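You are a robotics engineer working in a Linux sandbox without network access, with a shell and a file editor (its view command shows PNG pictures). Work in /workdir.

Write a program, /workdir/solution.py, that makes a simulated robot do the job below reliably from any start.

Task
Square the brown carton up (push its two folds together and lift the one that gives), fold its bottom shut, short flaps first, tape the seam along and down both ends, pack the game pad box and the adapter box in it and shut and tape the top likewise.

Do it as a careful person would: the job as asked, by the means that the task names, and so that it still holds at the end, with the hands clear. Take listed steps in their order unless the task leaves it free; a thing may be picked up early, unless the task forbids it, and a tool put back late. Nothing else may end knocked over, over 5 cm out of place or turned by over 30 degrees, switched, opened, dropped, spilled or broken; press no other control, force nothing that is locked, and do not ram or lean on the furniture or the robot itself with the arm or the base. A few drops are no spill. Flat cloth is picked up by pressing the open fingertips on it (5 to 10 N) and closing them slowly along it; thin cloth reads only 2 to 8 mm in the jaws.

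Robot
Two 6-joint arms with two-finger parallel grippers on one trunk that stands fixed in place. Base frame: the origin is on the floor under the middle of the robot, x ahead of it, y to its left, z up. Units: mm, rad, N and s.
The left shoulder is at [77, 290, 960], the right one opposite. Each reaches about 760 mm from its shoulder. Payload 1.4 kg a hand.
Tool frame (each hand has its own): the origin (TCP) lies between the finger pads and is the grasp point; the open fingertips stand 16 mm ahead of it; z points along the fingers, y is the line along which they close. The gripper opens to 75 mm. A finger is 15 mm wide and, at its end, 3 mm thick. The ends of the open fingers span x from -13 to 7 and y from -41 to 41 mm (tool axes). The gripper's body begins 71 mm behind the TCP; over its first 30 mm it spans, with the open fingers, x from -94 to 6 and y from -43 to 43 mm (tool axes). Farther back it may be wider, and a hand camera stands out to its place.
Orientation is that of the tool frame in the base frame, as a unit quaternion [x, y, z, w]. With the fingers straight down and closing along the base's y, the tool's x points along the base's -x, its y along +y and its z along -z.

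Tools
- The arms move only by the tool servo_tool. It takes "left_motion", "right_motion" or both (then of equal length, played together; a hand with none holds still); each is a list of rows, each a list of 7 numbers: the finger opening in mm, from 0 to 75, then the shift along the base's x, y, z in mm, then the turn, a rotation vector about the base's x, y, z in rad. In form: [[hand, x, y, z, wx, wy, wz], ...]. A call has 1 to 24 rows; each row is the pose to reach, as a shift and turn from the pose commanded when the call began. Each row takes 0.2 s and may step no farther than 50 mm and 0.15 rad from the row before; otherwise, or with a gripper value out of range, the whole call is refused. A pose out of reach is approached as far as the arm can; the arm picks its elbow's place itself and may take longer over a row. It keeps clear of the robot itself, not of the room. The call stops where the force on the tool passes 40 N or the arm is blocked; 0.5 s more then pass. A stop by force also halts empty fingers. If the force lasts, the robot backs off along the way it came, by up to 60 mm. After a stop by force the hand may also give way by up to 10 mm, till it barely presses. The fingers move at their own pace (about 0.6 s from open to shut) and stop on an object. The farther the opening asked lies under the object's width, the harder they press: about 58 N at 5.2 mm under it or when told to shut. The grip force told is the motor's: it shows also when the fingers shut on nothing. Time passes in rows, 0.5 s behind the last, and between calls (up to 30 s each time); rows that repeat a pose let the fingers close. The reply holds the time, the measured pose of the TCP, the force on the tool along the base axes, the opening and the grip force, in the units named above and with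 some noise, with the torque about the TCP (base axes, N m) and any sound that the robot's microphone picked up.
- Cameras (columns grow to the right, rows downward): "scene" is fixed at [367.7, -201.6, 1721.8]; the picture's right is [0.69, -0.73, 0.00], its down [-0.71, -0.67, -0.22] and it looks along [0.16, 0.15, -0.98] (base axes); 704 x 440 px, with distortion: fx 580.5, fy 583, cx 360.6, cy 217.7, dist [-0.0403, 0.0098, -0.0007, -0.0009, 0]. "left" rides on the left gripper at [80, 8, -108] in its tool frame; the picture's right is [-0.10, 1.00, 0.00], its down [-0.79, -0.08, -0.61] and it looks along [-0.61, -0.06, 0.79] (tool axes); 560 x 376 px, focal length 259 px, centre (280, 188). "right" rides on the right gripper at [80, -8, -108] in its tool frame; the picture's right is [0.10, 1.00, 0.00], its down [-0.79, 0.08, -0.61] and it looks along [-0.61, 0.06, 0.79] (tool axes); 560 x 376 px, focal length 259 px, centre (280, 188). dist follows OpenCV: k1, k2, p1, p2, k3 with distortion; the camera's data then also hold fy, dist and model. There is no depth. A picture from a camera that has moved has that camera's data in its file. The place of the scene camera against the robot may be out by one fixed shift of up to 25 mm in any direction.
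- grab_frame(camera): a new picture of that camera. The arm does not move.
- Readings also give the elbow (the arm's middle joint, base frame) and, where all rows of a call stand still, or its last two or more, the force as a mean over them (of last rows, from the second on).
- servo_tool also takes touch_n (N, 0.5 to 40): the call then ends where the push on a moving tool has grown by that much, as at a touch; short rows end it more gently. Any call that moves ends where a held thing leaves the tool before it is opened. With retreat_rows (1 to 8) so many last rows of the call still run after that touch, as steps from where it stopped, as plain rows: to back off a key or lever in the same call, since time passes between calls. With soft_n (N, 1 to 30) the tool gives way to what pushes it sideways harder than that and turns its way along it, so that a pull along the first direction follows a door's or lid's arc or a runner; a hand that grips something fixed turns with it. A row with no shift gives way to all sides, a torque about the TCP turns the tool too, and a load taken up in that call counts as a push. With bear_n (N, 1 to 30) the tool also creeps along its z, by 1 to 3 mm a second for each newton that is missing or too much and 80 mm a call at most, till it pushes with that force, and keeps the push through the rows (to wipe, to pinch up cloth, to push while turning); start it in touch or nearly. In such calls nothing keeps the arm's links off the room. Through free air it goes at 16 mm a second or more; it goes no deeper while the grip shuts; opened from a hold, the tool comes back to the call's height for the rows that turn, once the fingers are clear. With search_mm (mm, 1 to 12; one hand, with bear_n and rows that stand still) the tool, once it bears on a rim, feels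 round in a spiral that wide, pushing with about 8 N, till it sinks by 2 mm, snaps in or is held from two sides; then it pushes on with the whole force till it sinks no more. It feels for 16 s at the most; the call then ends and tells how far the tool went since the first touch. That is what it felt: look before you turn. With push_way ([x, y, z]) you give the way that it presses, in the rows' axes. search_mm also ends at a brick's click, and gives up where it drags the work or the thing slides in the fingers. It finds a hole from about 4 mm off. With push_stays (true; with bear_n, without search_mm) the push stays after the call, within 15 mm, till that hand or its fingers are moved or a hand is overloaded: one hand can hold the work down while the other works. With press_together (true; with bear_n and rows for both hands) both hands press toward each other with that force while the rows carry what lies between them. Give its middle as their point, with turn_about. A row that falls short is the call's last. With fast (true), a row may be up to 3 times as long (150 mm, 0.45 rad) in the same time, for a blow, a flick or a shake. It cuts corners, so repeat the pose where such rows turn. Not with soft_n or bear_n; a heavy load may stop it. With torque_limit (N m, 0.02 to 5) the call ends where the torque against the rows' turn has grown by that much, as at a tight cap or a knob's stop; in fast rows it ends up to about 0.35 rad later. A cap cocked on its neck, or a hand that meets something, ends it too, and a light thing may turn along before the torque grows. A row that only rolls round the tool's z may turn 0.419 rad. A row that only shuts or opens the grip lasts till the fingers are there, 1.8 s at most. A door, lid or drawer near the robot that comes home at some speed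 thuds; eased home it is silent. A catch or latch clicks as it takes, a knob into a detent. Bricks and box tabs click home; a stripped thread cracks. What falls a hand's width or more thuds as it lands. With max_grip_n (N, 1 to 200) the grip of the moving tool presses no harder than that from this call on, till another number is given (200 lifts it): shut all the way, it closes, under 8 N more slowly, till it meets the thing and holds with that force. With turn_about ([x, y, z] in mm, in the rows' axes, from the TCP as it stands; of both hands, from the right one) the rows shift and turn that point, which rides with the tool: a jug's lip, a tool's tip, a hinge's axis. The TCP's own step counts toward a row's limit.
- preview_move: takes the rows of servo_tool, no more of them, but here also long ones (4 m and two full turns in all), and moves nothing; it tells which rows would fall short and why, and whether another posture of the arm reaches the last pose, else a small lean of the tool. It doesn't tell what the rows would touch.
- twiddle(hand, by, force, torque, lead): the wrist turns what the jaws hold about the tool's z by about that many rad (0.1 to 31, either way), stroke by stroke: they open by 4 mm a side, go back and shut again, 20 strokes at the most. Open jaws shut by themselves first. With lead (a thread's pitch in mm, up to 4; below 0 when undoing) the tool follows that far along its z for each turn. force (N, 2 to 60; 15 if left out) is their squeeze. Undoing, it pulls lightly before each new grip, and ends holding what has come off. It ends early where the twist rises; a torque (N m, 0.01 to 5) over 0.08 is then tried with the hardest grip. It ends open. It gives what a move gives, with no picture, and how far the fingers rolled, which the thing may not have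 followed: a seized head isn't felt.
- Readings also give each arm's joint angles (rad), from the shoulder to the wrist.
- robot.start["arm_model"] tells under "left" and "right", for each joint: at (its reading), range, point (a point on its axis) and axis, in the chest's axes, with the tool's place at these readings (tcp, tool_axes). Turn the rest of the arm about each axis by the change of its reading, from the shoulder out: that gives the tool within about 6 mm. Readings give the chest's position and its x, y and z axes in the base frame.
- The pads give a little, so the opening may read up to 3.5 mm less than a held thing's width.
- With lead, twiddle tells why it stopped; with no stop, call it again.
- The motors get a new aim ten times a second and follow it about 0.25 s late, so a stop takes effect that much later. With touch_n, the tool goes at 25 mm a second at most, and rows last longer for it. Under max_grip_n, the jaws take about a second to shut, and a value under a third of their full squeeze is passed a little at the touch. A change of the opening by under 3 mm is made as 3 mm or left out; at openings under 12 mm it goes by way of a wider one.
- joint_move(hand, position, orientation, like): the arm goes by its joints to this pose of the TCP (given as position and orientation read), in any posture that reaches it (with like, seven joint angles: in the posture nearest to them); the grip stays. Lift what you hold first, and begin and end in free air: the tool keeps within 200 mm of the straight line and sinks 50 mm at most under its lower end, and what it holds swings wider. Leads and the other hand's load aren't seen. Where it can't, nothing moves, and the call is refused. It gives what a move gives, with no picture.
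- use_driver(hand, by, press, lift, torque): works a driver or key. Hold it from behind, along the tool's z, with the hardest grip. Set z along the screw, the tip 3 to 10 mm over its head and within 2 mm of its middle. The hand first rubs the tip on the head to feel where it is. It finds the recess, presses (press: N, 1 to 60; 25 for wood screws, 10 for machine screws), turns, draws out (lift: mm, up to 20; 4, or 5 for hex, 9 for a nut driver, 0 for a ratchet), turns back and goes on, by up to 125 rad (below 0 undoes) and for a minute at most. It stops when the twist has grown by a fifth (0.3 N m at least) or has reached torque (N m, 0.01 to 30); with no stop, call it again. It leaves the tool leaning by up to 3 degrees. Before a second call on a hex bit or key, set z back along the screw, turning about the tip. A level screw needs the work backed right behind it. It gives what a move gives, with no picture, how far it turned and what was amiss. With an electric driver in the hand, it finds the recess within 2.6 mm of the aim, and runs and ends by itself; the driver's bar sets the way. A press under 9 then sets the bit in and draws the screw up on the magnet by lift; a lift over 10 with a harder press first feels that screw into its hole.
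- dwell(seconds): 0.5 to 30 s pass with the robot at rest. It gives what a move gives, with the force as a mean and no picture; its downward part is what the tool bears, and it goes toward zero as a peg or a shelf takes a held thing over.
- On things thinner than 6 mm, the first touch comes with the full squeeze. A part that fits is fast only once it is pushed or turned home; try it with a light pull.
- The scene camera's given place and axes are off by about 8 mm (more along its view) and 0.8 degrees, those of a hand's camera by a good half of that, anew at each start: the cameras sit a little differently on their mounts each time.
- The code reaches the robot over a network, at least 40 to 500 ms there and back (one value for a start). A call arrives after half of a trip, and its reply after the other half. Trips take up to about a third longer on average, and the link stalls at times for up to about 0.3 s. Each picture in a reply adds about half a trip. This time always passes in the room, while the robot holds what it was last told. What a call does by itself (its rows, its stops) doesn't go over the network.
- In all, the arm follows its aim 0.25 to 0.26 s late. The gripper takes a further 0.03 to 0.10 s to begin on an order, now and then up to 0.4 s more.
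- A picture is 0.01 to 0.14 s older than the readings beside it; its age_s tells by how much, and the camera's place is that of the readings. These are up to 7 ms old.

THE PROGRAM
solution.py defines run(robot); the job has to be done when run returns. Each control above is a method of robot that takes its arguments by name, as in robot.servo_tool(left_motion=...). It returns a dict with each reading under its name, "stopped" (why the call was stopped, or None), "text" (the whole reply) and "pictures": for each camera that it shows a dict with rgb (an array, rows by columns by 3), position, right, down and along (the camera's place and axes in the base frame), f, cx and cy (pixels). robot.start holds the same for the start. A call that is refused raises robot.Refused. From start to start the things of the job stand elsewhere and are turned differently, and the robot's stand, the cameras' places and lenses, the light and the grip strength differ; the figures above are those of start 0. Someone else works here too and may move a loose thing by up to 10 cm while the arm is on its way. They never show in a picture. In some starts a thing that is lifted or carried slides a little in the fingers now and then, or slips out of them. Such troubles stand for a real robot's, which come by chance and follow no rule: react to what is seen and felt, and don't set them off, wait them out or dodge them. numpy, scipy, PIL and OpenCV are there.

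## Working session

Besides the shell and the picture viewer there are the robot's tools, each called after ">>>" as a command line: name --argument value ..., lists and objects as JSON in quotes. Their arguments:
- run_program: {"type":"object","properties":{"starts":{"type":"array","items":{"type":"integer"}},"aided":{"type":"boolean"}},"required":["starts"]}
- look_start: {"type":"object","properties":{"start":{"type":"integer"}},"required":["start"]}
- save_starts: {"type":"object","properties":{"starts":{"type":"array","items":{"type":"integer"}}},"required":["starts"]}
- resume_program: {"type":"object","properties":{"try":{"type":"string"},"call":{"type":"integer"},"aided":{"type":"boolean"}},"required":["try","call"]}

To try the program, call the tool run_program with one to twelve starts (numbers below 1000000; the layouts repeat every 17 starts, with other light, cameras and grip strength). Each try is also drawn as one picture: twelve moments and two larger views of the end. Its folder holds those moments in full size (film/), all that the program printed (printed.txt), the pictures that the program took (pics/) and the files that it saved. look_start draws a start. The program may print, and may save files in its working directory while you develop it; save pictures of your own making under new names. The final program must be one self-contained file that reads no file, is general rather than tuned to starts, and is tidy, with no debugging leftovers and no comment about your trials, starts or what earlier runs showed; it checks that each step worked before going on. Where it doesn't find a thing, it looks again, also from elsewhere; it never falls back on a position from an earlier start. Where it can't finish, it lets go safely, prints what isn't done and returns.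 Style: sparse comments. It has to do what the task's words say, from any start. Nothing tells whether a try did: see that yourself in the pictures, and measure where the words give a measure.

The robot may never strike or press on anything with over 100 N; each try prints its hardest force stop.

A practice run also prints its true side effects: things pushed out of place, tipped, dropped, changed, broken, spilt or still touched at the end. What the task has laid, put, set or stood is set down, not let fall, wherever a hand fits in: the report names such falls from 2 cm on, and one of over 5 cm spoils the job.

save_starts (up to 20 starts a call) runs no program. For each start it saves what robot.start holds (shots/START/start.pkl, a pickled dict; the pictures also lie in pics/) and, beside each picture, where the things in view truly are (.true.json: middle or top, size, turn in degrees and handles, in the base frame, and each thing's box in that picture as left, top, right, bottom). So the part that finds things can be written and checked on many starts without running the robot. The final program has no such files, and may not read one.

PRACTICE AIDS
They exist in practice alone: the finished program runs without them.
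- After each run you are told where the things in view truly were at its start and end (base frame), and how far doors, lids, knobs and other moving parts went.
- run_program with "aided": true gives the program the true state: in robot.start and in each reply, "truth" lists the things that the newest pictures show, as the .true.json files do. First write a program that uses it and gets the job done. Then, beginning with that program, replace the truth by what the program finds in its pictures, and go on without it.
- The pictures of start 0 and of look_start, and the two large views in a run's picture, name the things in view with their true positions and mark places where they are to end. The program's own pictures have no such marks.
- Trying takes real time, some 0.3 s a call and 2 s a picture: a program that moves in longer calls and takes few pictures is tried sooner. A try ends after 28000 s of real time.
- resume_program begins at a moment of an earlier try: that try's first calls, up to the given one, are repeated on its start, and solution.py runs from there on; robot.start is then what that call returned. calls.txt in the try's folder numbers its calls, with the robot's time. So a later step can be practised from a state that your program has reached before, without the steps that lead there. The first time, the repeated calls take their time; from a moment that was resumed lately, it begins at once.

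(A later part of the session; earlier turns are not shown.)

```bash
cd /workdir; cat prog/8_tape.py
```

```text
# ---------------------------------------------------------------- taping

def gun_grip(pitch, side):
    """The tool's pose on the gun's handle; side 1 has the camera toward the handle's end, -1 toward the head."""
    return pose((-58, -18, 23), aim((cos(pitch), 0, -sin(pitch)), -side * vec(sin(pitch), 0, cos(pitch))))


TAPING_GRIP = gun_grip(70, -1)


def lift_gun(job, grip, height):
    """Takes the gun, which lies under the hand, by its handle."""
    arms, gun = job.arms, job.gun
    T = gun.T @ grip
    arms.go(right=shifted(T, 25 * Z), step=14)
    arms.settle(right=shifted(T, 25 * Z))
    arms.go(right=shifted(arms.right.aim, -25 * Z), step=8, rest=1)
    arms.fingers(right=0, options={"max_grip_n": 200})
    log('  gun width', arms.right.width)
    if not 18 < arms.right.width < 30:
        raise Failed("the tape gun's handle is not between the fingers")
    job.look('right')
    if job.gun_home is None:
        job.gun_home = gun.place
    gun.on_table, gun.grip = False, grip
    arms.right.carry(gun.WEIGHT, at(inv(grip), gun.MIDDLE), np.c_[at(inv(grip), gun.BALLS[:, :3]), gun.BALLS[:, 3]])
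    arms.go(right=shifted(T, height * Z), step=12)


def lay_gun(job, place):
    """Sets the gun, which is over this place, down."""
    arms, gun = job.arms, job.gun
    T = placed(*place) @ gun.grip
    arms.go(right=[shifted(T, 14 * Z), shifted(T, 2 * Z)], step=10, rest=1)
    arms.right.carry()
    arms.go(right=T, step=5, rest=1)
    arms.fingers(right=55)
    gun.on_table, gun.place = True, place
    arms.go(right=shifted(T, 75 * Z))


def move_gun(job, goal, within):
    """Moves the gun across the table, in as many goes as the wrist needs."""
    gun, plan = job.gun, []

    def reached(share):
        return gun.place + share * np.r_[(goal - gun.place)[:2], wrap(goal[2] - gun.place[2])]

    def way(share, pitch, side):
        return {"right": [shifted(placed(*reached(t * share)) @ gun_grip(pitch, side), z * Z)
                          for t, z in ((0, 75), (0, 0), (0.5, 20), (1, 0), (1, 75))]}

    def above():
        plan[:] = job.easiest(product((1, 0.7, 0.45), (90, 80, 70, 60), (1, -1)), way, gun,
                              cost=lambda share, pitch, side: 0.3 * (1 - share) + (90 - pitch) / 1000)
        return {"right": way(*plan)["right"][0]}

    for _ in range(5):
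        job.find(gun, "right")
        if np.linalg.norm((reached(1) - gun.place) * (1, 1, 2.5)) < within:
            return
        job.approach(gun, above, {"right": 55}, ("scene", "right"))
        place = reached(plan[0])
        lift_gun(job, gun_grip(*plan[1:]), 20)
        job.arms.go(right=shifted(placed(*place) @ gun.grip, 20 * Z), step=12, turn=0.07)
        lay_gun(job, place)
    raise Failed("the tape gun does not get to its place")


def gun_rest(job):
    """A free place where the gun can be taken with the camera toward its head, as taping needs."""
    blocks, balls = job.blocks(job.carton, job.gun)[1:], job.gun.BALLS

    def cost(x, y, yaw):
        T = placed(x, y, yaw)
        tight = max(20 - (distances(at(T, balls[:, :3]), blocks) - balls[:, 3]).min(), 0)
        return (np.linalg.norm((x - 435, y + 505, 2 * yaw - 110)) + 5 * tight
                + 3 * max(job.edge + 25 - at(T, (-153, 0, 0))[0], 0)) / 1000

    return vec(*job.easiest(product(range(390, 481, 15), (-535, -520, -505, -490), (50, 55, 60, 65)),
                            lambda *place: {"right": [shifted(placed(*place) @ TAPING_GRIP, z * Z) for z in (0, 130)]},
                            job.gun, cost=cost))


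def ready_gun(job):
    move_gun(job, gun_rest(job), 22)


def take_gun(job):
    gun = job.gun

    def above():
        if job.right.margin(*(shifted(gun.T @ TAPING_GRIP, z * Z) for z in (0, 130))) < 0.02:
            ready_gun(job)
        return {"right": shifted(gun.T @ TAPING_GRIP, 75 * Z)}

    job.approach(gun, above, {"right": 55}, ("scene", "right"))
    lift_gun(job, TAPING_GRIP, 130)


def put_gun_down(job):
    place = gun_rest(job)
    job.travel(right=shifted(placed(*place) @ job.gun.grip, 60 * Z))
    lay_gun(job, place)


def pinning(C, force=0.0, z=0.0, back=0.0, brace=0.0):
    """The left hand's shut fingers on the seam, out of the gun's way, or drawn back from there."""
    T = tip_at(at(C, (10, -45, 15 + z)) + back * Y, pointing(-92 + back / 10, 40))
    force = min(force, 125 / max(gap(T, loaded("left", T, (-Z, TIP)))[0], 1))
    return loaded("left", T, (brace * C[:3, 1] - force * Z, TIP))


def rolling(C, grip, y, z, lean, push=(0, 0)):
    """The hand with the gun's roller at y along the seam and z over the top, pushing along these two."""
    u, v = -cos(lean) * Z - sin(lean) * C[:3, 1], sin(lean) * Z - cos(lean) * C[:3, 1]
    R = np.c_[u, v, np.cross(u, v)]
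    T = pose(at(C, (0, y, z + 1.5)) - R @ Gun.ROLLER, R) @ grip
    return loaded("right", T, (C[:3, :3] @ vec(0, *push), at(inv(grip), Gun.ROLLER)))


def tape_seam(job):
    """Lays one strip up the right end, along the seam and down the left end, while the left hand holds the carton."""
    arms, carton, gun, felt = job.arms, job.carton, job.gun, np.zeros(3)
    take_gun(job)

    def roller(*where):
        return rolling(carton.mouth @ pose(felt), gun.grip, *where)

    def place():
        return at(inv(carton.mouth) @ arms.right.now @ inv(gun.grip), gun.ROLLER) - felt - 1.5 * Z

    def rep(tag):
        G = inv(carton.mouth) @ arms.right.now @ inv(gun.grip)
        log('@' + tag, place(), math.degrees(math.atan2(-G[1, 0], -G[2, 0])),
            arms.right.exerted(at(inv(gun.grip), gun.ROLLER)) @ carton.mouth[:3, :3], 'L', at(inv(carton.mouth), arms.left.tip), gap(arms.left.aim, arms.left.now)[0], arms.heard)
        arms.heard = []

    job.approach(carton, lambda: {"right": roller(-190, 65, 20)}, {})
    rep('ready'); job.look('right')
    C = carton.mouth
    arms.go(right=roller(-95, 40, 20), rest=1); job.look('left')
    arms.go(right=roller(-95, -8, 20), step=5, rest=3); rep('touch'); job.look('left')
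    felt[2] = place()[2] - 12
    arms.go(right=[roller(-95, 35, 20), roller(-155, 30, 15), roller(-148, -46, 15)]); rep('off')
    arms.go(right=roller(-125, -46, 15, (6.5, 0)), step=6, rest=3); rep('wall')
    felt[1] = place()[1] + 127.5
    arms.go(right=[roller(-125, -22, 15, (6.5, 1)), roller(-125, -12, 17, (6, 0.5))], step=5); rep('up')
    arms.go(right=[roller(-125, -6, 18, (2.5, 0.5)), roller(-124, 4, 19, (1, 0.5)), roller(-119, 16, 21, (0.5, 0.5))], step=4, rest=1); rep('edge')
    arms.go(right=[roller(-108, 18, 23, (0.5, 0)), roller(-104, 14, 24, (0, -2))], step=4, rest=1); rep('over')
    arms.go(right=[roller(-100, 16, 24, (0, -8)), roller(-68, 16, 25, (0, -8))], step=5); rep('top'); job.look('left'); job.look('right')
    arms.go(left=[straddling(C), straddling(C, 15, y=110), straddling(C, 50, x=70, y=120)])
    job.travel({"left": 0}, left=pinning(C, 0, 50, 170))
    arms.go(right=[roller(-20, 16, 36, (0, -8)), roller(95, 16, 38, (0, -8))], step=8); rep('t95')
    arms.go(left=[pinning(C, 0, 30, 70), pinning(C, 0, 10)])
    arms.go(left=pinning(C, 16), step=8, rest=2); rep('pin')
    arms.go(right=[roller(113, 15, 44, (0, -7)), roller(120, 11, 52, (0, -4)), roller(123, 2, 57, (-1, -2)),
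                   roller(123, -10, 60, (-1.5, -1))], step=4); rep('edge')
    arms.go(right=roller(124, -11, 60, (-6, -1)), left=pinning(C, 16, brace=1.5), step=5); rep('on')
    for z in range(-16, -52, -5):
        arms.go(right=roller(124, z, 60, (-6, -1)), step=5); rep('w')
    for lean in (48, 40, 34, 26):
        arms.go(right=roller(124, -51, lean, (-4.5, -1)), turn=0.04)
        cut = "snap" in arms.heard; rep('cut%d' % lean)
        if cut:
            break
    arms.go(right=roller(160, -40, 30), left=pinning(C, 10), step=6); rep('away')
    arms.go(left=[pinning(C), pinning(C, 0, 30, 70), pinning(C, 0, 50, 170)])
    arms.go(right=[roller(160, 55, 25), roller(60, 85, 20), roller(-190, 85, 20)])
    job.look('right')
    put_gun_down(job)
    job.travel(left=PARK["left"])
    job.find(carton, "left")


def face_seam(job):
    def ways(C):
        far = LongFlap(C, "left", -50, (30, 40))
        return {"left": [pinning(C, 0, 10), far.touch(0, 20, 30)],
                "right": [rolling(C, TAPING_GRIP, 125, -25, 60, (-6, -1)), rolling(C, TAPING_GRIP, -140, -46, 15)]}

    carry(job, work_place(job, 422, 60, 122, ways))
```

```bash
cd /workdir; cat prog/1_geometry.py prog/2_arm.py
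```

```text
"""Squares up a flat carton, shuts and tapes its bottom, packs two boxes in it, and shuts and tapes its top."""
import math
from functools import cache, partial
from itertools import product

import cv2
import numpy as np
from scipy.spatial.transform import Rotation

HANDS = ("left", "right")
SIDE = {"left": 1.0, "right": -1.0}
OTHER = {"left": "right", "right": "left"}
X, Y, Z = np.eye(3)
TABLE_Z = 740.0
rad = math.radians


class Failed(Exception):
    pass


class Stopped(Failed):
    pass


# ---------------------------------------------------------------- geometry

def vec(*a):
    return np.array(a, float)


def unit(v):
    v = np.asarray(v, float)
    return v / np.linalg.norm(v)


def sin(degrees):
    return math.sin(rad(degrees))


def cos(degrees):
    return math.cos(rad(degrees))


def rot(v):
    return cv2.Rodrigues(np.asarray(v, float))[0]


def spin(axis, degrees):
    return rot(axis * rad(degrees))


def rotvec(R):
    return Rotation.from_matrix(R).as_rotvec()


def pose(p=(0, 0, 0), R=np.eye(3)):
    T = np.eye(4)
    T[:3, :3], T[:3, 3] = R, p
    return T


def placed(x, y, yaw, z=TABLE_Z):
    return pose((x, y, z), spin(Z, yaw))


def inv(T):
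    return pose(-T[:3, :3].T @ T[:3, 3], T[:3, :3].T)


def at(T, p):
    return np.asarray(p, float) @ T[:3, :3].T + T[:3, 3]


def shifted(T, d):
    return pose(T[:3, 3] + d, T[:3, :3])


def nudged(T, d):
    """T moved by three shifts and three turns in its own axes."""
    return T @ pose(d[:3], rot(d[3:]))


def aim(z, x):
    """Tool axes with the fingers along z and the camera's side toward x."""
    z = unit(z)
    x = unit(np.asarray(x, float) - z * np.dot(x, z))
    return np.c_[x, np.cross(z, x), z]


def pointing(heading, pitch):
    """Tool axes with the fingers pitched down along a heading and the camera under them."""
    d = vec(cos(heading), sin(heading), 0)
    return aim(d * cos(pitch) - Z * sin(pitch), -d * sin(pitch) - Z * cos(pitch))


def blend(A, B, t):
    w = rotvec(B[:3, :3] @ A[:3, :3].T)
    return pose(A[:3, 3] + t * (B[:3, 3] - A[:3, 3]), rot(w * t) @ A[:3, :3])


def gap(A, B):
    turn = np.clip((np.sum(A[:3, :3] * B[:3, :3]) - 1) / 2, -1, 1)
    return np.linalg.norm(A[:3, 3] - B[:3, 3]), math.acos(turn)


def wrap(degrees, period=360):
    return (degrees + period / 2) % period - period / 2


CORNERS = np.array([(i, j, k) for i in (0, 1) for j in (0, 1) for k in (0, 1)], float)
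EDGES = np.array([(a, b) for a in range(8) for b in range(a) if a ^ b in (1, 2, 4)])


def block(origin, *sides):
    return origin + CORNERS @ np.array(sides, float)


def span(low, high):
    return vec(*low) + CORNERS * (vec(*high) - vec(*low))


def distances(points, blocks):
    """The signed distance from each point to the nearest block."""
    sides = blocks[:, [4, 2, 1]] - blocks[:, :1]
    size = np.linalg.norm(sides, axis=2)
    axes = (sides / size[..., None]).reshape(-1, 3)
    middle = (axes * np.repeat(blocks.mean(1), 3, 0)).sum(1)
    d = abs(points @ axes.T - middle).reshape(*points.shape[:-1], -1, 3) - size / 2
    return (np.linalg.norm(np.maximum(d, 0), axis=-1) + np.minimum(d.max(-1), 0)).min(-1)


# ---------------------------------------------------------------- arm model

UPPER, FORE, FORE_BEND, WRIST, TOOL = 264.0, 252.3, 0.2401, 74.0, vec(43.8, 0, 166.4)
LOW = vec(-2.583, -1.536, 0.47, -1.536, 0.035, -2.059)
HIGH = vec(3.019, 2.059, 3.054, 1.536, 3.107, 2.059)
GAIN = vec(80, 80, 80, 10, 10, 10)
FLEX = vec(0.002, 0.002, 0.002, 0.006, 0.01, 0.01)
GIVE = 1 / GAIN + FLEX
TIP = vec(-3, 0, 16)


def joints_for(hand, T):
    """The joint angles for a tool pose; beyond the arm's length the third goes on falling below its limit."""
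    s, R = SIDE[hand], T[:3, :3]
    w = T[:3, 3] - R @ TOOL - vec(60, 300 * s, 960)
    yaw = math.atan2(w[1], w[0])
    out, side = vec(math.cos(yaw), math.sin(yaw), 0), vec(-math.sin(yaw), math.cos(yaw), 0)
    pitch = math.atan2(R[:, 2] @ out, R[2, 2]) % (2 * math.pi)
    swing = math.asin(min(max(R[:, 2] @ side, -1), 1))
    r, h = w @ out - 20 - WRIST * math.sin(pitch), w[2] - WRIST * math.cos(pitch)
    c = (r * r + h * h - UPPER ** 2 - FORE ** 2) / (2 * UPPER * FORE)
    bend = math.acos(max(c, -1)) if c < 0.99 else 0.1415 - 3 * (c - 0.99)
    q2 = math.atan2(r, h) - math.atan2(FORE * math.sin(bend), UPPER + FORE * math.cos(bend))
    q3 = bend + FORE_BEND
    x0 = out * math.cos(pitch) - Z * math.sin(pitch)
    roll = math.atan2(-x0 @ R[:, 1], x0 @ R[:, 0])
    return vec(-s * yaw, q2, q3, pitch - q2 - q3, math.pi / 2 + s * swing, -s * roll)


def links_for(hand, q):
    """Shoulder, elbow, wrist and wrist centre, and the tool's pose, for one set of joint angles or many."""
    s = SIDE[hand]
    q = np.moveaxis(np.asarray(q, float), -1, 0)[..., None]
    out, side = X * np.cos(q[0]) - s * Y * np.sin(q[0]), s * X * np.sin(q[0]) + Y * np.cos(q[0])
    pitch, swing, roll = q[1] + q[2] + q[3], s * (q[4] - math.pi / 2), -s * q[5]
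    points = [vec(60, 300 * s, 960) + 20 * out]
    for length, a in ((UPPER, q[1]), (FORE, q[1] + q[2] - FORE_BEND), (WRIST, pitch)):
        points.append(points[-1] + length * (out * np.sin(a) + Z * np.cos(a)))
    ahead, x = out * np.sin(pitch) + Z * np.cos(pitch), out * np.cos(pitch) - Z * np.sin(pitch)
    y, z = side * np.cos(swing) - ahead * np.sin(swing), ahead * np.cos(swing) + side * np.sin(swing)
    T = np.zeros(out.shape[:-1] + (4, 4))
    T[..., :3, :3] = np.stack([x * np.cos(roll) + y * np.sin(roll), y * np.cos(roll) - x * np.sin(roll), z], -1)
    T[..., :3, 3], T[..., 3, 3] = points[-1] + T[..., :3, :3] @ TOOL, 1
    return np.stack(points, -2), T


def jacobian(hand, q, point=(0, 0, 0)):
    """How a point of the tool shifts (m) and how the tool turns with each joint."""
    T = links_for(hand, q + 1e-5 * np.eye(7, 6))[1]
    p = T[:, :3, :3] @ vec(*point) + T[:, :3, 3]
    turn = T[:6, :3, :3] @ T[6, :3, :3].T
    return np.c_[(p[:6] - p[6]) / 1000, turn[:, [2, 0, 1], [1, 2, 0]]].T / 1e-5


def sag(hand, q):
    """How far the arm's own weight bends it beyond its readings."""
    P, T = links_for(hand, q)
    out = vec(math.cos(q[0]), -SIDE[hand] * math.sin(q[0]), 0)
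    reach = np.vstack([(P[:3] + P[1:]) / 2, at(T, (-35, 0, -105))]) @ out
    torque = [vec(12.2, 8.4, 4.5, 9.5)[j:] @ (reach[j:] - P[j] @ out) / 1000 for j in range(3)]
    wrist = -9.5 * jacobian(hand, q, (-35, 0, -105))[2, 4]
    return vec(0, *torque, wrist, 0) * vec(0, 0.0021, 0.0006, 0.006, 0.011, 0)


def loaded(hand, T, *loads, torque=(0, 0, 0)):
    """The command under which the soft arm rests at T while it exerts these forces at these points of the tool."""
    q = joints_for(hand, T)
    wrench = np.r_[0, 0, 0, torque] + sum(np.r_[f, np.cross(T[:3, :3] @ p / 1000, f)] for f, p in loads)
    return links_for(hand, q + GIVE * (wrench @ jacobian(hand, q)))[1]


def tip_at(p, R):
    return pose(p - R @ TIP, R)


def backed(T, distance):
    return T @ pose((0, 0, -distance))


def leaned(hand, T, degrees):
    """T turned about the fingertips so that the wrist comes nearer to the shoulder."""
    tip = at(T, TIP)
    return tip_at(tip, spin(unit(np.cross(tip - vec(60, 300 * SIDE[hand], 0), Z)), degrees) @ T[:3, :3])


def hand_balls(hand, width):
    """Balls (x, y, z, radius) that wrap the hand, in the tool's axes."""
    balls = [(-3 - 26 * t, s * (width / 2 + 2 + 8 * t), 11 - 72 * t, 6 + 15 * t) for t in (0, 0.2, 0.45, 0.7, 1)
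             for s in (-1, 1)]
    balls += [(x, y, -88, 19) for x in (-77, -44, -11) for y in (-27, 0, 27)]
    balls += [(-44, 0, -125, 38), (-44, 0, -166, 42), (18, 0, -128, 12), (50, 4 * SIDE[hand], -124, 12)]
    return np.array(balls + [(87, 8 * SIDE[hand], -117, 21)])


ALONG_ARM = np.array([np.interp(np.r_[0.3:2.81:0.125], range(4), row) for row in np.eye(4)]).T


def arm_balls(hand, q, on_tool):
    """The middles and radii of balls that wrap the whole arm."""
    P, T = links_for(hand, q)
    tool = on_tool[:, :3] @ np.swapaxes(T[..., :3, :3], -1, -2) + T[..., None, :3, 3]
    return np.concatenate([ALONG_ARM @ P, tool], -2), np.r_[np.full(len(ALONG_ARM), 42.0), on_tool[:, 3]]


class Arm:
    """One arm. `now` and `aim` are true poses; `errors` hold what its readings and its camera's place are off by."""
    USUAL = np.r_[np.radians([0, -1.7, 0.5, 0, 0, 0]), 0, 0, -4, np.zeros(6)]
    SPREAD = np.r_[np.radians([0.8, 0.7, 0.8, 3, 2, 3]), 12, 10, 6, 4, 4, 8, np.radians([0.5, 0.5, 0.5])]

    def __init__(self, hand):
        self.hand, self.errors, self.grip = hand, self.USUAL.copy(), 75.0
        self.read = self.sent = self.width = None
        self.carry()

    def carry(self, weight=0.0, middle=(0, 0, 0), balls=np.zeros((0, 4))):
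        """Takes note of a load: its weight, its middle and balls that wrap it, in the tool's axes."""
        self.weight, self.middle, self.load = weight, vec(*middle), balls

    def bearing(self, q):
        """The joint torques that hold the load up."""
        return self.weight * jacobian(self.hand, q, self.middle)[2] if self.weight else 0.0

    def posture(self, bent=True):
        q = joints_for(self.hand, self.read)
        return q + sag(self.hand, q) - bent * FLEX * self.torque()

    def torque(self):
        return (joints_for(self.hand, self.sent) - joints_for(self.hand, self.read)) * GAIN

    def true(self, q, errors=None):
        errors = self.errors if errors is None else errors
        return shifted(links_for(self.hand, q + errors[:6])[1], errors[6:9])

    @property
    def now(self):
        return self.true(self.posture())

    @property
    def aim(self):
        q = joints_for(self.hand, self.sent)
        return self.true(q + sag(self.hand, q) - GIVE * self.bearing(q - GIVE * self.bearing(q)))

    @property
    def tip(self):
        return at(self.now, TIP)

    def motor_angles(self, T):
        q = joints_for(self.hand, shifted(T, -self.errors[6:9])) - self.errors[:6]
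        return q - sag(self.hand, q) + GIVE * self.bearing(q)

    def margin(self, *poses):
        """The least room (rad) that any joint has left at these poses."""
        q = np.array([self.motor_angles(T) for T in poses])
        return min((q - LOW).min(), (HIGH - q).min())

    def command(self, T):
        return links_for(self.hand, np.clip(self.motor_angles(T), LOW + 0.01, HIGH - 0.01))[1]

    def exerted(self, point=TIP):
        """The force that the hand exerts at this point of the tool, judged by how far the joints lag."""
        q, trust = joints_for(self.hand, self.now), vec(1, 1, 1, 4, 4, 4)
        lever = jacobian(self.hand, q, point)[:3].T
        return np.linalg.lstsq(lever * trust[:, None], (self.torque() - self.bearing(q)) * trust, rcond=None)[0]

    def balls(self, q, width=None):
        width = max(self.grip, self.width) if width is None else width
        return arm_balls(self.hand, q, np.vstack([hand_balls(self.hand, width), self.load]))


# ---------------------------------------------------------------- motion

BODY = np.array([span((-400, -450, 797), (162, 450, 860)), span((-400, -100, 0), (-10, 100, 1700)),
                 span((10, -350, 800), (110, -250, 990)), span((10, 250, 800), (110, 350, 990))])


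class Arms:
    def __init__(self, robot):
        self.robot, self.heard, self.chance = robot, [], np.random.default_rng(0)
        self.left, self.right = Arm("left"), Arm("right")
        self.take(robot.start)
        self.let_be()

    def __getitem__(self, hand):
        return getattr(self, hand)

    def let_be(self):
        for h in HANDS:
            self[h].sent = self[h].read

    def take(self, reply):
        for line in reply.get("text", "").split("\n"):
            if line.startswith("heard:"):
                self.heard += line[6:].replace(",", " ").split()
        for h in HANDS:
            if h + "_position" in reply:
                self[h].read = pose(reply[h + "_position"], Rotation.from_quat(reply[h + "_orientation"]).as_matrix())
                self[h].width = reply[h + "_grip_width"]
        return reply

    def wait(self, seconds):
        self.take(self.robot.dwell(seconds=seconds))

    def play(self, tracks, grip=None, **options):
        """Runs through lists of poses, one a row."""
        for h, track in tracks.items():
            if self[h].margin(*track) < -0.12:
                raise Failed(f"the {h} hand does not reach that far")
        for h, width in (grip or {}).items():
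            self[h].grip = width
        n = max(map(len, tracks.values()))
        tracks = {h: [self[h].command(T) for T in t + t[-1:] * (n - len(t))] for h, t in tracks.items()}
        tracks = split_long_rows({h: [self[h].sent] + t for h, t in tracks.items()})
        for i in range(0, max(map(len, tracks.values())), 24):
            rows = {}
            for h, track in tracks.items():
                A = self[h].sent
                rows[h + "_motion"] = [
                    np.r_[self[h].grip, T[:3, 3] - A[:3, 3], rotvec(T[:3, :3] @ A[:3, :3].T)].tolist()
                    for T in track[i:i + 24]]
            reply = self.take(self.robot.servo_tool(**rows, **options))
            stopped = reply["stopped"] or ("out of reach" if "out of reach" in reply["text"] else None)
            if stopped:
                self.let_be()
                raise Stopped(stopped)
            for h, track in tracks.items():
                self[h].sent = track[i:i + 24][-1]

    def go(self, step=15.0, turn=0.08, rest=0, grip=None, options=None, **ways):
        """Moves each hand straight through its poses; the hands keep in step."""
        ways = {h: [self[h].aim] + (w if isinstance(w, list) else [w]) for h, w in ways.items()}
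        legs = max(map(len, ways.values()))
        ways = {h: w + w[-1:] * (legs - len(w)) for h, w in ways.items()}
        tracks = {h: [] for h in ways}
        for k in range(1, legs):
            n = max(1, math.ceil(max(max(d / step, a / turn) for d, a in (gap(*w[k - 1:k + 1]) for w in ways.values()))))
            for h, w in ways.items():
                tracks[h] += [blend(w[k - 1], w[k], (i + 1) / n) for i in range(n)]
        self.play({h: t + t[-1:] * rest for h, t in tracks.items()}, grip, **(options or {}))

    def fingers(self, rest=3, options=None, **widths):
        self.play({h: [self[h].aim] * rest for h in widths}, widths, **(options or {}))

    def settle(self, **goals):
        """Takes up what the joints' friction leaves between the hands and their goals."""
        for _ in range(3):
            if all(np.linalg.norm(self[h].tip - at(T, TIP)) < 2 for h, T in goals.items()):
                break
            rest = {h: joints_for(h, T) - joints_for(h, self[h].now) for h, T in goals.items()}
            self.play({h: [links_for(h, joints_for(h, self[h].aim) + np.clip(0.9 * d, -0.04, 0.04))[1]] * 2
                       for h, d in rest.items()})

    def room(self, hand, q, blocks, width=None):
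        """For each posture, how far the arm stays from these blocks and how near it may come to the other arm."""
        middles, radii = self[hand].balls(q, width)
        other = self[OTHER[hand]]
        far, sizes = other.balls(joints_for(other.hand, other.now))
        apart = np.linalg.norm(middles[..., None, :] - far, axis=-1) - sizes - radii[:, None]
        body = distances(middles[..., 12:, :], BODY) - radii[12:]
        own = np.linalg.norm(middles[..., 21:, None, :] - middles[..., None, :5, :], axis=-1).min(-1) - radii[21:] - 32
        return np.stack([(distances(middles, blocks) - radii).min(-1), apart.min((-1, -2)) - 30,
                         np.minimum(body.min(-1), own.min(-1)) - 8], -1)

    def ease(self, hand, poses, blocks, width):
        """What the joints have left (rad) at these poses, or less where the arm comes near the blocks or the body."""
        q, motors = (np.array([angles(T) for T in poses]) for angles in (partial(joints_for, hand), self[hand].motor_angles))
        room = min(self.room(hand, q, blocks, width)[:, 0].min(), self.room(hand, motors, BODY, width)[:, 2].min())
        return min((motors - LOW).min(), (HIGH - motors).min(), room / 150)

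    def route(self, hand, goal, blocks, width):
        """A way through joint space that keeps clear of the blocks and of the robot, or None."""
        a, b = joints_for(hand, self[hand].aim), joints_for(hand, goal)
        ends = self.room(hand, np.array([a, b]), blocks, width)
        low, high = np.minimum(np.minimum(a, b), LOW + 0.12), np.maximum(np.maximum(a, b), HIGH - 0.12)
        best, shortest = None, np.inf
        for attempt in range(900):
            if best is not None and (attempt == 1 or attempt > 250):
                break
            share = np.sort(self.chance.uniform(0, 1, (min(attempt, 1 + attempt % 3), 1)), 0)
            noise = self.chance.normal(0, 1, (len(share), 6)) * vec(1, 1, 1, 1.5, 1.5, 1) * self.chance.uniform(0.03, 0.5)
            stops = np.vstack([a, np.clip(a + share * (b - a) + noise - vec(0, 1, 0, 0, 0, 0) * abs(noise[:, 1:2]),
                                          low, high), b])
            length = np.r_[0, np.cumsum(np.linalg.norm(np.diff(stops, axis=0) * (500, 500, 400, 280, 200, 110), axis=1))]
            if length[-1] >= shortest:
                continue
            along = np.linspace(0, length[-1], int(length[-1] / 18) + 3)
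            q = np.array([np.interp(along, length, column) for column in stops.T]).T
            gain = 0.15 if attempt < 300 else 0.04
            need = np.minimum(np.minimum(ends[0] + gain * along[:, None], ends[1] + gain * along[::-1, None]) - 1, 25)
            if all((self.room(hand, q[k::4], blocks, width) >= need[k::4]).all() for k in (1, 0, 2, 3)[:len(q)]):
                best, shortest = q, length[-1]
        return best

    def travel(self, blocks, grip=None, speed=1.0, **goals):
        """Brings the hands to their goals through free air, one after the other."""
        waiting, grip = list(goals), grip or {}
        for _ in range(4 * len(goals)):
            h = waiting.pop(0)
            width = max(self[h].width, grip.get(h, 0))
            way = self.route(h, goals[h], blocks, width)
            try:
                if way is None:
                    waiting.append(h)
                else:
                    self.play({h: evenly(links_for(h, way)[1], 42 * speed, 0.13 * speed)}, {h: grip.get(h, self[h].grip)})
            except self.robot.Refused:
                waiting.append(h)
            if not waiting:
                return
        raise Failed(f"no free way for the {waiting[0]} hand")


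def evenly(poses, step, turn):
    """Rows of even length along a list of poses."""
    along = np.cumsum([0] + [max(d / step, a / turn, 1e-6) for d, a in map(gap, poses, poses[1:])])
    places = np.interp(np.linspace(0, along[-1], math.ceil(along[-1]) + 1)[1:], along, range(len(poses)))
    return [blend(poses[int(t)], poses[min(int(t) + 1, len(poses) - 1)], t % 1) for t in places]


def split_long_rows(tracks):
    """The rows after the first of each track, with rows put in where a step is longer than the robot takes."""
    rows = {h: [] for h in tracks}
    for k in range(1, max(map(len, tracks.values()))):
        n = max(1, math.ceil(max(max(d / 48, a / 0.145) for d, a in (gap(*t[k - 1:k + 1]) for t in tracks.values()))))
        for h, t in tracks.items():
            rows[h] += [blend(t[k - 1], t[k], (i + 1) / n) for i in range(n)]
    return rows
```

```bash
cd /workdir; cat prog/3_see.py prog/4_things.py prog/5_job.py
```

```text
# ---------------------------------------------------------------- pictures

GREY, TABLE, CARD, BLUE, GREEN, TAPE, RED, UNSEEN = range(8)
TINTS = np.array([(0, -0.03), (-0.43, -0.2), (0.2, -0.35), (-0.55, 0.5), (-0.74, -0.46), (0.4, -0.8), (0.85, -0.05)],
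                 np.float32)


def tints(rgb):
    """Log red and log blue over green, freed of the camera's colour cast, and the green itself."""
    logs = np.log(cv2.GaussianBlur(rgb.astype(np.float32), (0, 0), 0.7) + 4)
    tint = logs[..., [0, 2]] - logs[..., [1]]
    good = (rgb.max(2) < 245) & (rgb.max(2) > 25)
    count = np.histogram2d(*tint[good].T, 200, [[-1, 1], [-1, 1]])[0]
    count = np.log1p(cv2.GaussianBlur(count, (0, 0), 2.5))
    score = 0
    for kind, weight in ((GREY, 1), (TABLE, 1), (CARD, 0.7)):
        i, j = np.round(TINTS[kind] * 100).astype(int) + 65
        score = score + weight * count[i:i + 71, j:j + 71]
    cast = (np.array(np.unravel_index(score.argmax(), score.shape)) - 35) / 100
    return tint - cast.astype(np.float32), np.exp(logs[..., 1])


class View:
    """A picture with its camera's place: `told` as the robot gives it, `T` as it truly is."""

    def __init__(self, camera, picture):
        self.camera = camera
        axes = np.c_[picture["right"], picture["down"], picture["along"]]
        self.told = self.T = pose(picture["position"], Rotation.from_matrix(axes).as_matrix())
        self.f = vec(picture["f"], picture.get("fy", picture["f"]))
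        self.centre = vec(picture["cx"], picture["cy"]) - 0.5
        self.dist = np.array(picture.get("dist", np.zeros(5)), float)
        self.tint, self.light = tints(picture["rgb"])
        self.kind = ((self.tint[:, :, None] - TINTS) ** 2).sum(-1).argmin(-1).astype(np.uint8)

    def project(self, points, T=None):
        T = self.T if T is None else T
        p = (np.asarray(points, float) - T[:3, 3]) @ T[:3, :3]
        x, y = np.moveaxis(np.clip(p[..., :2] / np.maximum(p[..., 2:], 1), -30, 30), -1, 0)
        k1, k2, p1, p2, k3 = self.dist
        r = np.minimum(x * x + y * y, 1)
        s = 1 + r * (k1 + r * (k2 + r * k3))
        return np.stack([x * s + 2 * p1 * x * y + p2 * (r + 2 * x * x),
                         y * s + p1 * (r + 2 * y * y) + 2 * p2 * x * y], -1) * self.f + self.centre

    def kinds(self, points):
        """The kind of colour in which each point of a two-dimensional array shows."""
        return sample(self.kind, self.project(points), UNSEEN)

    def cover(self, blocks, T=None):
        mask = np.zeros(self.kind.shape, np.uint8)
        for corners in self.project(blocks, T):
            cv2.fillConvexPoly(mask, cv2.convexHull(np.round(corners * 16).astype(np.int32)), 1, shift=4)
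        return mask


def sample(image, pixels, outside=0, smooth=False):
    p = np.asarray(pixels, np.float32)
    return cv2.remap(image, p[..., 0], p[..., 1], cv2.INTER_LINEAR if smooth else cv2.INTER_NEAREST,
                     borderMode=cv2.BORDER_CONSTANT, borderValue=outside)


def between(blocks, corner, t):
    points = blocks.reshape(-1, 3)
    return points[corner[:, 0]] * (1 - t[:, None]) + points[corner[:, 1]] * t[:, None]


def outline(view, T, blocks, inside, outside, reach, spacing=5.0):
    """Pairs points on the blocks' outline with the nearest place where the inside colours meet the outside ones."""
    pixels = view.project(blocks, T)
    ends = pixels[:, EDGES].reshape(-1, 2, 2)
    count = (np.minimum(np.linalg.norm(ends[:, 1] - ends[:, 0], axis=1), 1500) // spacing).astype(int)
    edge = np.repeat(np.arange(len(ends)), count)
    if not len(edge):
        return None
    t = np.concatenate([(np.arange(n) + 0.5) / n for n in count if n])
    corner = (edge // len(EDGES) * 8)[:, None] + EDGES[edge % len(EDGES)]
    p = view.project(between(blocks, corner, t), T)
    normal = (ends[edge, 1] - ends[edge, 0])[:, ::-1] * (1, -1)
    normal /= np.linalg.norm(normal, axis=1, keepdims=True)
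    normal *= np.sign(((p - pixels.mean(1)[edge // len(EDGES)]) * normal).sum(1) + 1e-6)[:, None]
    free = sample(view.cover(blocks, T), p[:, None] + vec(1.3, 4, 8)[:, None] * normal[:, None], 1).max(1) == 0
    if not free.any():
        return None
    corner, t, p, normal = corner[free], t[free], p[free], normal[free]
    steps = np.arange(-reach - 4, reach + 4.1, 0.5)
    line = p[:, None] + steps[:, None] * normal[:, None]
    kind, tint = sample(view.kind, line, UNSEEN), sample(view.tint, line, smooth=True)
    n = len(steps) - 17
    inner, outer = np.isin(kind, inside), np.isin(kind, outside)
    light = sample(view.light, line, 1, smooth=True)[..., None]
    colour = light * np.exp(tint)
    way = tint[:, 14:14 + n] - tint[:, 3:3 + n]
    middle = np.log((colour[:, 14:14 + n] + colour[:, 3:3 + n]) / (light[:, 14:14 + n] + light[:, 3:3 + n]))
    before, after = (((tint[:, k:k + n] - middle) * way).sum(-1) for k in (8, 9))
    hit = (before < 0) & (after >= 0) & inner[:, 3:3 + n] & outer[:, 14:14 + n]
    found = hit.any(1)
    i = np.where(hit, abs(steps[8:8 + n]), 1e9).argmin(1)[found]
    a, b = before[found, i], after[found, i]
    seen = p[found] + (steps[i + 8] + 0.5 * a / (a - b))[:, None] * normal[found]
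    return corner[found], t[found], normal[found], seen


def fit(model, guess, spread, reaches=(14, 7, 3, 2)):
    """Fits the numbers that model() turns into (view, camera pose, blocks, inside, outside) items. Returns them,
    their uncertainty and each item's count of matching outline points."""
    guess, spread = np.array(guess, float), np.array(spread, float)
    u = np.zeros(len(guess))
    for reach in reaches:
        pairs = [outline(*item, reach) for item in model(guess + u * spread)]

        def misses(u):
            return [((view.project(between(blocks, *pair[:2]), T) - pair[3]) * pair[2]).sum(1) if pair else np.zeros(0)
                    for (view, T, blocks, _, _), pair in zip(model(guess + u * spread), pairs)]

        for _ in range(2):
            r = np.concatenate(misses(u))
            J = np.array([np.concatenate(misses(u + d)) - r for d in 1e-3 * np.eye(len(u))]).T / 1e-3
            weight = 0.2 / (1 + (r / max(0.25 * reach, 0.8)) ** 2)
            H = J.T * weight @ J + np.eye(len(u))
            u = u - np.linalg.solve(H, J.T @ (weight * r) + u)
    unsure = np.sqrt(np.diag(np.linalg.inv(H))) * spread
    return guess + u * spread, unsure, np.array([(abs(r) < 1.6).sum() for r in misses(u)])


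def search(views, marks, guess, reach, steps):
    """The (x, y, yaw) on a grid round the guess at which the marks show their colours best, and how well."""
    xs, ys, yaws = (g + np.arange(-(r // s), r // s + 1) * s for g, r, s in zip(guess, reach, steps))
    spots, each = np.array([(x, y, 0) for x in xs for y in ys]), np.arange(len(marks))
    best = -np.inf, None, None
    for yaw in yaws:
        points = spots[:, None] + at(placed(0, 0, yaw), marks[:, :3])
        worth = np.array([marks[each, 3 + view.kinds(points)].mean(1) for view in views])
        away = np.linalg.norm((np.c_[spots[:, :2], [yaw] * len(spots)] - guess) / np.maximum(reach, 1), axis=1)
        score = worth.mean(0) - 0.02 * away
        k = score.argmax()
        best = max(best, (score[k], worth[:, k].max(), (*spots[k, :2], yaw)))
    return np.array(best[2]), best[1]


def marks_on(blocks, count, *colours):
    """Points on the blocks, each with what it is worth to see it in each kind of colour."""
    chosen = np.array(blocks)[np.arange(count) % len(blocks)]
    share = 0.5 + 0.47 * np.sin(np.random.default_rng(0).uniform(-1.6, 1.6, (count, 1, 3)))
    worth = np.full(8, -0.4)
    worth[[TABLE, GREY, UNSEEN]] = -1, 0, 0
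    worth[list(colours)] = 1
    return np.c_[chosen[:, 0] + (share @ (chosen[:, [4, 2, 1]] - chosen[:, :1]))[:, 0], np.tile(worth, (count, 1))]


class TableMap:
    """Where the table's top has been seen, in cells of 4 mm."""
    XS, YS = np.arange(60, 1100, 4.0), np.arange(-860, 640, 4.0)

    def __init__(self, views):
        cells = np.stack(np.meshgrid(self.XS, self.YS, TABLE_Z), -1)[:, :, 0]
        self.bare = sum((view.kinds(cells) == TABLE).astype(int) for view in views) >= 2
        xs, ys = self.XS[self.bare.sum(0) > 60], self.YS[self.bare.sum(1) > 45]
        if not len(xs) or not len(ys):
            raise Failed("the table is not to be seen")
        self.near, self.right, self.left = xs[0], ys[0], ys[-1]

    def kinds(self, points):
        return sample(np.where(self.bare, TABLE, GREY).astype(np.uint8), (points[..., :2] - (self.XS[0], self.YS[0])) / 4)


# ---------------------------------------------------------------- things

def disc(x, y, radius, low, high, count=10):
    half = radius * math.tan(math.pi / 2 / count)
    return np.array([at(placed(x, y, 180 * k / count, 0), span((-radius, -half, low), (radius, half, high)))
                     for k in range(count)])


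class Thing:
    """Stands at `place` (x, y, yaw); `shape` holds further numbers of its looks, known to within `doubt`."""
    shape = doubt = np.zeros(0)
    UNSURE, STRAY = (2, 2, 3), 0.33

    def __init__(self, name, place):
        self.name, self.place, self.on_table = name, vec(*place), True

    @property
    def T(self):
        return placed(*self.place)

    def blocks(self):
        return at(self.T, self.hull())

    def locate(self, views, reach=(130, 130, 30), known=False):
        """Looks for it at its last place, then round it; a poor view does to confirm a known place."""
        place = self.place

        def model(p):
            return [(view, view.T, at(placed(*p[:3]), blocks), inside, outside)
                    for blocks, inside, outside in self.parts(p[3:]) for view in views]

        for widely in (False, True):
            if widely:
                place, _ = search(views, self.marks(self.shape), place, reach, (10, 10, 6))
                place, _ = search(views, self.marks(self.shape), place, (8, 8, 6), (4, 4, 2))
            p, unsure, matches = fit(model, np.r_[place, self.shape], np.r_[12, 12, 6, self.doubt])
            marks = self.marks(p[3:])
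            points = at(placed(*p[:3]), marks[None, :, :3])
            worth = np.array([marks[np.arange(len(marks)), 3 + view.kinds(points)[0]] for view in views])
            shown, wrong = (worth > 0).mean(1).max(), (worth == -1).sum() / max((worth != 0).sum(), 1)
            fits = shown > 0.25 and wrong < self.STRAY and matches.sum() >= 20
            found = fits and (unsure[:3] < self.UNSURE).all()
            log('   locate', self.name, [v.camera for v in views], found, p, 'shown', shown, 'wrong', wrong, 'unsure', unsure, matches.sum())
            if found:
                self.place, self.shape = p[:3], p[3:]
                return True
            if fits and known and (unsure[:3] < (8, 8, 3)).all() and (abs(p[:3] - self.place) < (5, 5, 2.5)).all():
                return True
        return False


class Box(Thing):
    def __init__(self, name, place, size, colour):
        super().__init__(name, place)
        self.size, self.colour = vec(*size), colour

    def top(self, low, high):
        return span((*low, 1), (*high, 1.005)) * self.size

    def hull(self):
        return span((-0.5, -0.5, 0), (0.5, 0.5, 1))[None] * self.size

    def parts(self, shape):
        return [(self.hull(), [self.colour], [TABLE, CARD]),
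                (self.top((-0.4, -0.41), (0.4, 0.41))[None], [GREY], [self.colour, TABLE])]

    def marks(self, shape):
        ends = [self.top((0.42 * s, -0.5), (0.49 * s, 0.5)) for s in (-1, 1)]
        return np.vstack([marks_on(ends, 30, self.colour), marks_on([self.top((-0.37, -0.36), (0.37, 0.36))], 20, GREY)])


class Gun(Thing):
    """The tape gun on its side: x runs from the handle to the head, and the roller lays tape toward -y."""
    ROLLER, MIDDLE, WEIGHT = vec(140, -50.5, 29), vec(8, -8, 29), 4.6
    HANDLE = span((-152, -29.5, 15), (-26, -6.5, 43))[None]
    BALLS = np.array([(-135, -18, 29, 22), (-95, -18, 29, 22), (36.5, 8.5, 29, 58), (95, -30, 29, 36), (130, -40, 29, 34)])
    grip = None

    def hull(self):
        return np.concatenate([[span((-153, -30, 0), (0, -6, 46)), span((70, -63, 0), (153, -10, 56))],
                               disc(36.5, 8.5, 54, 0, 58, 4)])

    def parts(self, shape):
        return [(self.HANDLE, [RED], [TABLE]), (disc(36.5, 8.5, 53.5, 5, 53), [TAPE, CARD], [TABLE]),
                (disc(36.5, 8.5, 36, 52.8, 53), [RED], [TAPE, CARD]), (disc(139, -51, 11.5, 5, 53, 4), [GREY], [TABLE])]

    def marks(self, shape):
        ring = [at(placed(36.5, 8.5, yaw, 0), span((39, -6, 52), (51, 6, 53))) for yaw in range(0, 360, 20)]
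        return np.vstack([marks_on(self.HANDLE, 24, RED), marks_on(disc(36.5, 8.5, 32, 52, 53), 20, RED),
                          marks_on(ring, 18, TAPE)])


class Leaflet(Thing):
    """The standing card behind the work, about the middle of its front edge."""

    def hull(self):
        return np.array([block(vec(0, -210, 0), vec(96, 0, 265), 420 * Y, vec(150, 0, -54))])

    def marks(self):
        before = [span((-20, -205, 0), (-2, 205, 0))] + [span((0, 213 * s, 0), (25, 235 * s, 0)) for s in (-1, 1)]
        return np.vstack([marks_on(before[:1] * 3 + before, 60, TABLE),
                          marks_on([span((2, -205, 0), (20, 205, 0)), span((2, -205, 0), (150, 205, 0))], 60, GREY)])


def carton_panels(square=90.0, up=(0, 0, 0, 0), down=0):
    """Walls and flaps about the tube's middle; the upper flaps' angles in the order -x, -y, +x, +y."""
    c, s = 80 * cos(square), 80 * sin(square)
    folds = [vec(-s, 110 + c, 0), vec(-s, c - 110, 0), vec(s, -110 - c, 0), vec(s, 110 - c, 0)]
    panels = []
    for k in range(4):
        a, b, half = folds[k], folds[(k + 1) % 4], (51, 47)[k % 2]
        e = unit(b - a)
        n, over = vec(e[1], -e[0], 0), 3 * (k % 2) * e
        panels.append(block(a - over - half * Z, b - a + 2 * over, 3 * n, 2 * half * Z))
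        for end, angle in ((Z, up[k]), (-Z, down)):
            face = n * cos(angle) + end * sin(angle)
            panels.append(block(a + 3 * e + 1.5 * (n - face) + half * end, b - a - 6 * e, 3 * face,
                                80 * (end * cos(angle) - n * sin(angle))))
    return np.array(panels)


LYING, ON_LEGS, UPRIGHT = range(3)
NEAR, RIGHT, FAR, LEFT = 1, 2, 3, 4


class Carton(Thing):
    """Its shape is the angle of its walls and those of the four upper flaps. Lying, it is placed by the middle of
    the wall that it lies on, and the tube runs along x; standing, its seam runs along y."""
    UNSURE, STRAY = (3.5, 4.5, 2), 0.1

    def __init__(self, place):
        super().__init__("carton", place)
        self.stance, self.shape, self.doubt = LYING, vec(2, 0, 0, 0, 0), vec(0.1, 0.1, 0.1, 0.1, 0.1)

    def panels(self, shape):
        if self.stance == LYING:
            return at(pose((0, -80 * cos(shape[0]), 3 + 80 * sin(shape[0])), np.c_[Z, Y, -X]), carton_panels(shape[0]))
        return carton_panels(shape[0], shape[1:], 90 * (self.stance == UPRIGHT)) + (self.height - 47) * Z

    @property
    def height(self):
        return 99.5 if self.stance == UPRIGHT else 178.0

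    @property
    def mouth(self):
        """The middle of the mouth, level with the creases of the short flaps."""
        return placed(*self.place, TABLE_Z + self.height)

    def hull(self):
        return self.panels(self.shape)

    def parts(self, shape):
        return [(self.panels(shape), [CARD, TAPE], [TABLE])]

    def marks(self, shape):
        return marks_on(self.panels(shape), 200, CARD, TAPE)


# ---------------------------------------------------------------- the workplace

PARK = {"left": tip_at(vec(230, 290, 990), pointing(0, 85)), "right": tip_at(vec(200, -400, 990), pointing(-20, 85))}
SCENE_SPREAD = np.r_[16, 16, 22, np.radians([0.8, 0.8, 0.8])]
CAMERA = {h: vec(80, 8 * SIDE[h], -108) for h in HANDS}
CLEAR_SIGHT = unit((-0.3, 0, 0.95))


class Job:
    """The robot, what it knows of the things on the table, and its ways of finding them."""

    def __init__(self, robot):
        self.robot, self.arms, self.scene_errors = robot, Arms(robot), np.zeros(6)
        self.left, self.right = self.arms.left, self.arms.right
        self.carton, self.gun = Carton((420, -80, 0)), Gun("tape gun", (430, -490, 0))
        self.boxes = [Box("game pad box", (440, 170, 0), (135, 56, 40), BLUE),
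                      Box("adapter box", (440, 230, 0), (90, 55, 50), GREEN)]
        self.edge, self.gun_home = None, None
        self.room = np.array([span((0, -900, 0), (900, 900, 810)), span((0, 385, 0), (900, 900, 2000)),
                              span((520, -500, 0), (900, 250, 1020))])

    def blocks(self, *but):
        things = [thing for thing in (self.carton, self.gun, *self.boxes) if thing.on_table and thing not in but]
        return np.concatenate([self.room] + [thing.blocks() for thing in things])

    def travel(self, grip=None, **goals):
        self.arms.travel(self.blocks(), grip, **goals)

    def look(self, camera):
        view = View(camera, self.arms.take(self.robot.grab_frame(camera=camera))["pictures"][camera])
        if camera in HANDS:
            view.posture, view.mount = self.arms[camera].posture(), inv(self.arms[camera].read) @ view.told
        view.T = self.camera_pose(view)
        return view

    def camera_pose(self, view, errors=None):
        if view.camera == "scene":
            return nudged(view.told, self.scene_errors if errors is None else errors)
        arm = self.arms[view.camera]
        errors = arm.errors if errors is None else errors
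        return nudged(arm.true(view.posture, errors) @ view.mount, errors[9:])

    def viewpoints(self, hand, target, near, far, count, facing=Z, within=60, aside=0.25):
        """Free poses, as (joint angles, pose), from which the hand's camera sees the target beside the fingers."""
        arm, chance, blocks, found = self.arms[hand], self.arms.chance, self.blocks(), []
        for _ in range(max(60 * count, 3000)):
            R = pointing(chance.uniform(-140, 140), chance.uniform(20, 115)) @ rot(Z * chance.uniform(-2.2, 2.2))
            sight = R @ unit(CLEAR_SIGHT + Y * chance.uniform(-aside, aside))
            T = pose(target - sight * chance.uniform(near, far) - R @ CAMERA[hand], R)
            if sight @ facing < -cos(within) and arm.margin(T) > 0.15:
                q = joints_for(hand, T)
                if self.arms.room(hand, q, blocks, 75).min() > 25:
                    found.append((q, T))
                    if len(found) == count:
                        break
        return found

    def find(self, thing, *hands, reach=(130, 130, 30)):
        """Looks for a thing from above and, if need be, moves these hands out of the way and looks with them."""
        if thing.locate([self.look("scene")], reach):
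            return
        for h in hands * 3:
            for _, T in self.viewpoints(h, thing.blocks().mean((0, 1)), 300, 420, 1):
                self.travel(**{h: T})
            found = thing.locate([self.look(h), self.look("scene")], reach)
            self.travel(**{h: PARK[h]})
            if found:
                return
            reach = np.maximum(reach, (200, 200, 48))
        raise Failed(f"the {thing.name} is not to be found")

    def approach(self, thing, goals, grip, cameras=("scene",)):
        """Brings the hands to the poses that goals() gives for the thing's place, anew if it is moved meanwhile."""
        for _ in range(4):
            before, poses = thing.place, goals()
            self.travel(grip, **poses)
            if not thing.locate([self.look(camera) for camera in cameras], known=True):
                self.travel(**{h: PARK[h] for h in poses})
                self.find(thing, *poses)
            elif np.linalg.norm((thing.place - before) * (1, 1, 2)) < 12:
                return
        raise Failed(f"the {thing.name} does not stay in its place")

    def easiest(self, options, ways, *but, width=60, cost=lambda *option: 0):
        """The option whose ways (lists of poses, by hand) leave the arms enough room at the least cost."""
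        blocks, best = self.blocks(self.carton, *but)[1:], (np.inf, None)
        for option in sorted(options, key=lambda option: cost(*option)):
            if cost(*option) >= best[0]:
                break
            ease = min(self.arms.ease(h, poses, blocks, width) for h, poses in ways(*option).items())
            best = min(best, (cost(*option) + max(0.12 - ease, 0) + 5 * max(0.03 - ease, 0), option), key=lambda b: b[0])
        log('   easiest', best[1], best[0] - cost(*best[1]))
        return best[1]

    def calibrate(self):
        """Learns the errors of the arms and the cameras from many views of the flat carton. Returns the views."""
        self.travel(**PARK)
        views, flat = [self.look("scene")], self.carton.hull()
        self.carton.place, _ = search(views, self.carton.marks(self.carton.shape), self.carton.place, (220, 200, 50), (12, 12, 5))
        for h in HANDS:
            choice = self.viewpoints(h, at(self.carton.T, (0, -80, 0)), 280, 400, 200)
            picked = choice[:1]
            while len(picked) < min(10, len(choice)):
                picked.append(max(choice, key=lambda c: min(
                    np.linalg.norm((c[0] - q) * (1.5, 1.5, 1.5, 1, 1, 0.5)) for q, _ in picked)))
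            for _, T in sorted(picked, key=lambda c: c[0][5] * SIDE[h]):
                self.travel(**{h: T})
                views.append(self.look(h))
            self.travel(**{h: PARK[h]})
        views.append(self.look("scene"))
        parts = {"scene": slice(3, 9), "left": slice(9, 24), "right": slice(24, 39)}

        def model(p):
            blocks = at(placed(*p[:3]), flat)
            return [(v, self.camera_pose(v, p[parts[v.camera]]), blocks, [CARD], [TABLE]) for v in views]

        p, _, matches = fit(model, np.r_[self.carton.place, np.zeros(6), Arm.USUAL, Arm.USUAL],
                            np.r_[40, 40, 10, SCENE_SPREAD, Arm.SPREAD, Arm.SPREAD], (45, 30, 14, 7, 3, 2, 2))
        log('calibrated', p[:3], matches)
        if min(matches[0], matches[-1]) < max(40, 0.75 * max(matches[0], matches[-1])) or (matches < 35).sum() > 5:
            return None
        self.scene_errors, self.left.errors, self.right.errors = (p[part] for part in parts.values())
        self.carton.place = p[:3]
        for view in views:
            view.T = self.camera_pose(view)
        return views

    def survey(self):
        for thing in (self.gun, *self.boxes):
            thing.on_table = False
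        views = self.calibrate() or self.calibrate() or self.calibrate()
        if not views:
            raise Failed("the flat carton is not to be found")
        table, leaflet = TableMap(views), Leaflet("leaflet", (680, -130, 0))
        leaflet.place, worth = search([table], leaflet.marks(), leaflet.place, (176, 176, 30), (8, 8, 3))
        if worth < 0.6:
            leaflet.place = vec(table.near + 380, -130, 0)
        self.edge = table.near
        room = [span((table.near, table.right, 0), (1200, table.left, TABLE_Z)),
                span((-300, table.left - 10, 0), (1200, 900, 2000)), *leaflet.blocks()]
        for thing, hand in ((self.gun, "right"), *((box, "left") for box in self.boxes)):
            self.find(thing, hand, reach=(200, 170, 42))
            thing.on_table = True
        self.room = np.array(room)
        log('room', table.near, table.left, table.right, leaflet.place, worth)
```

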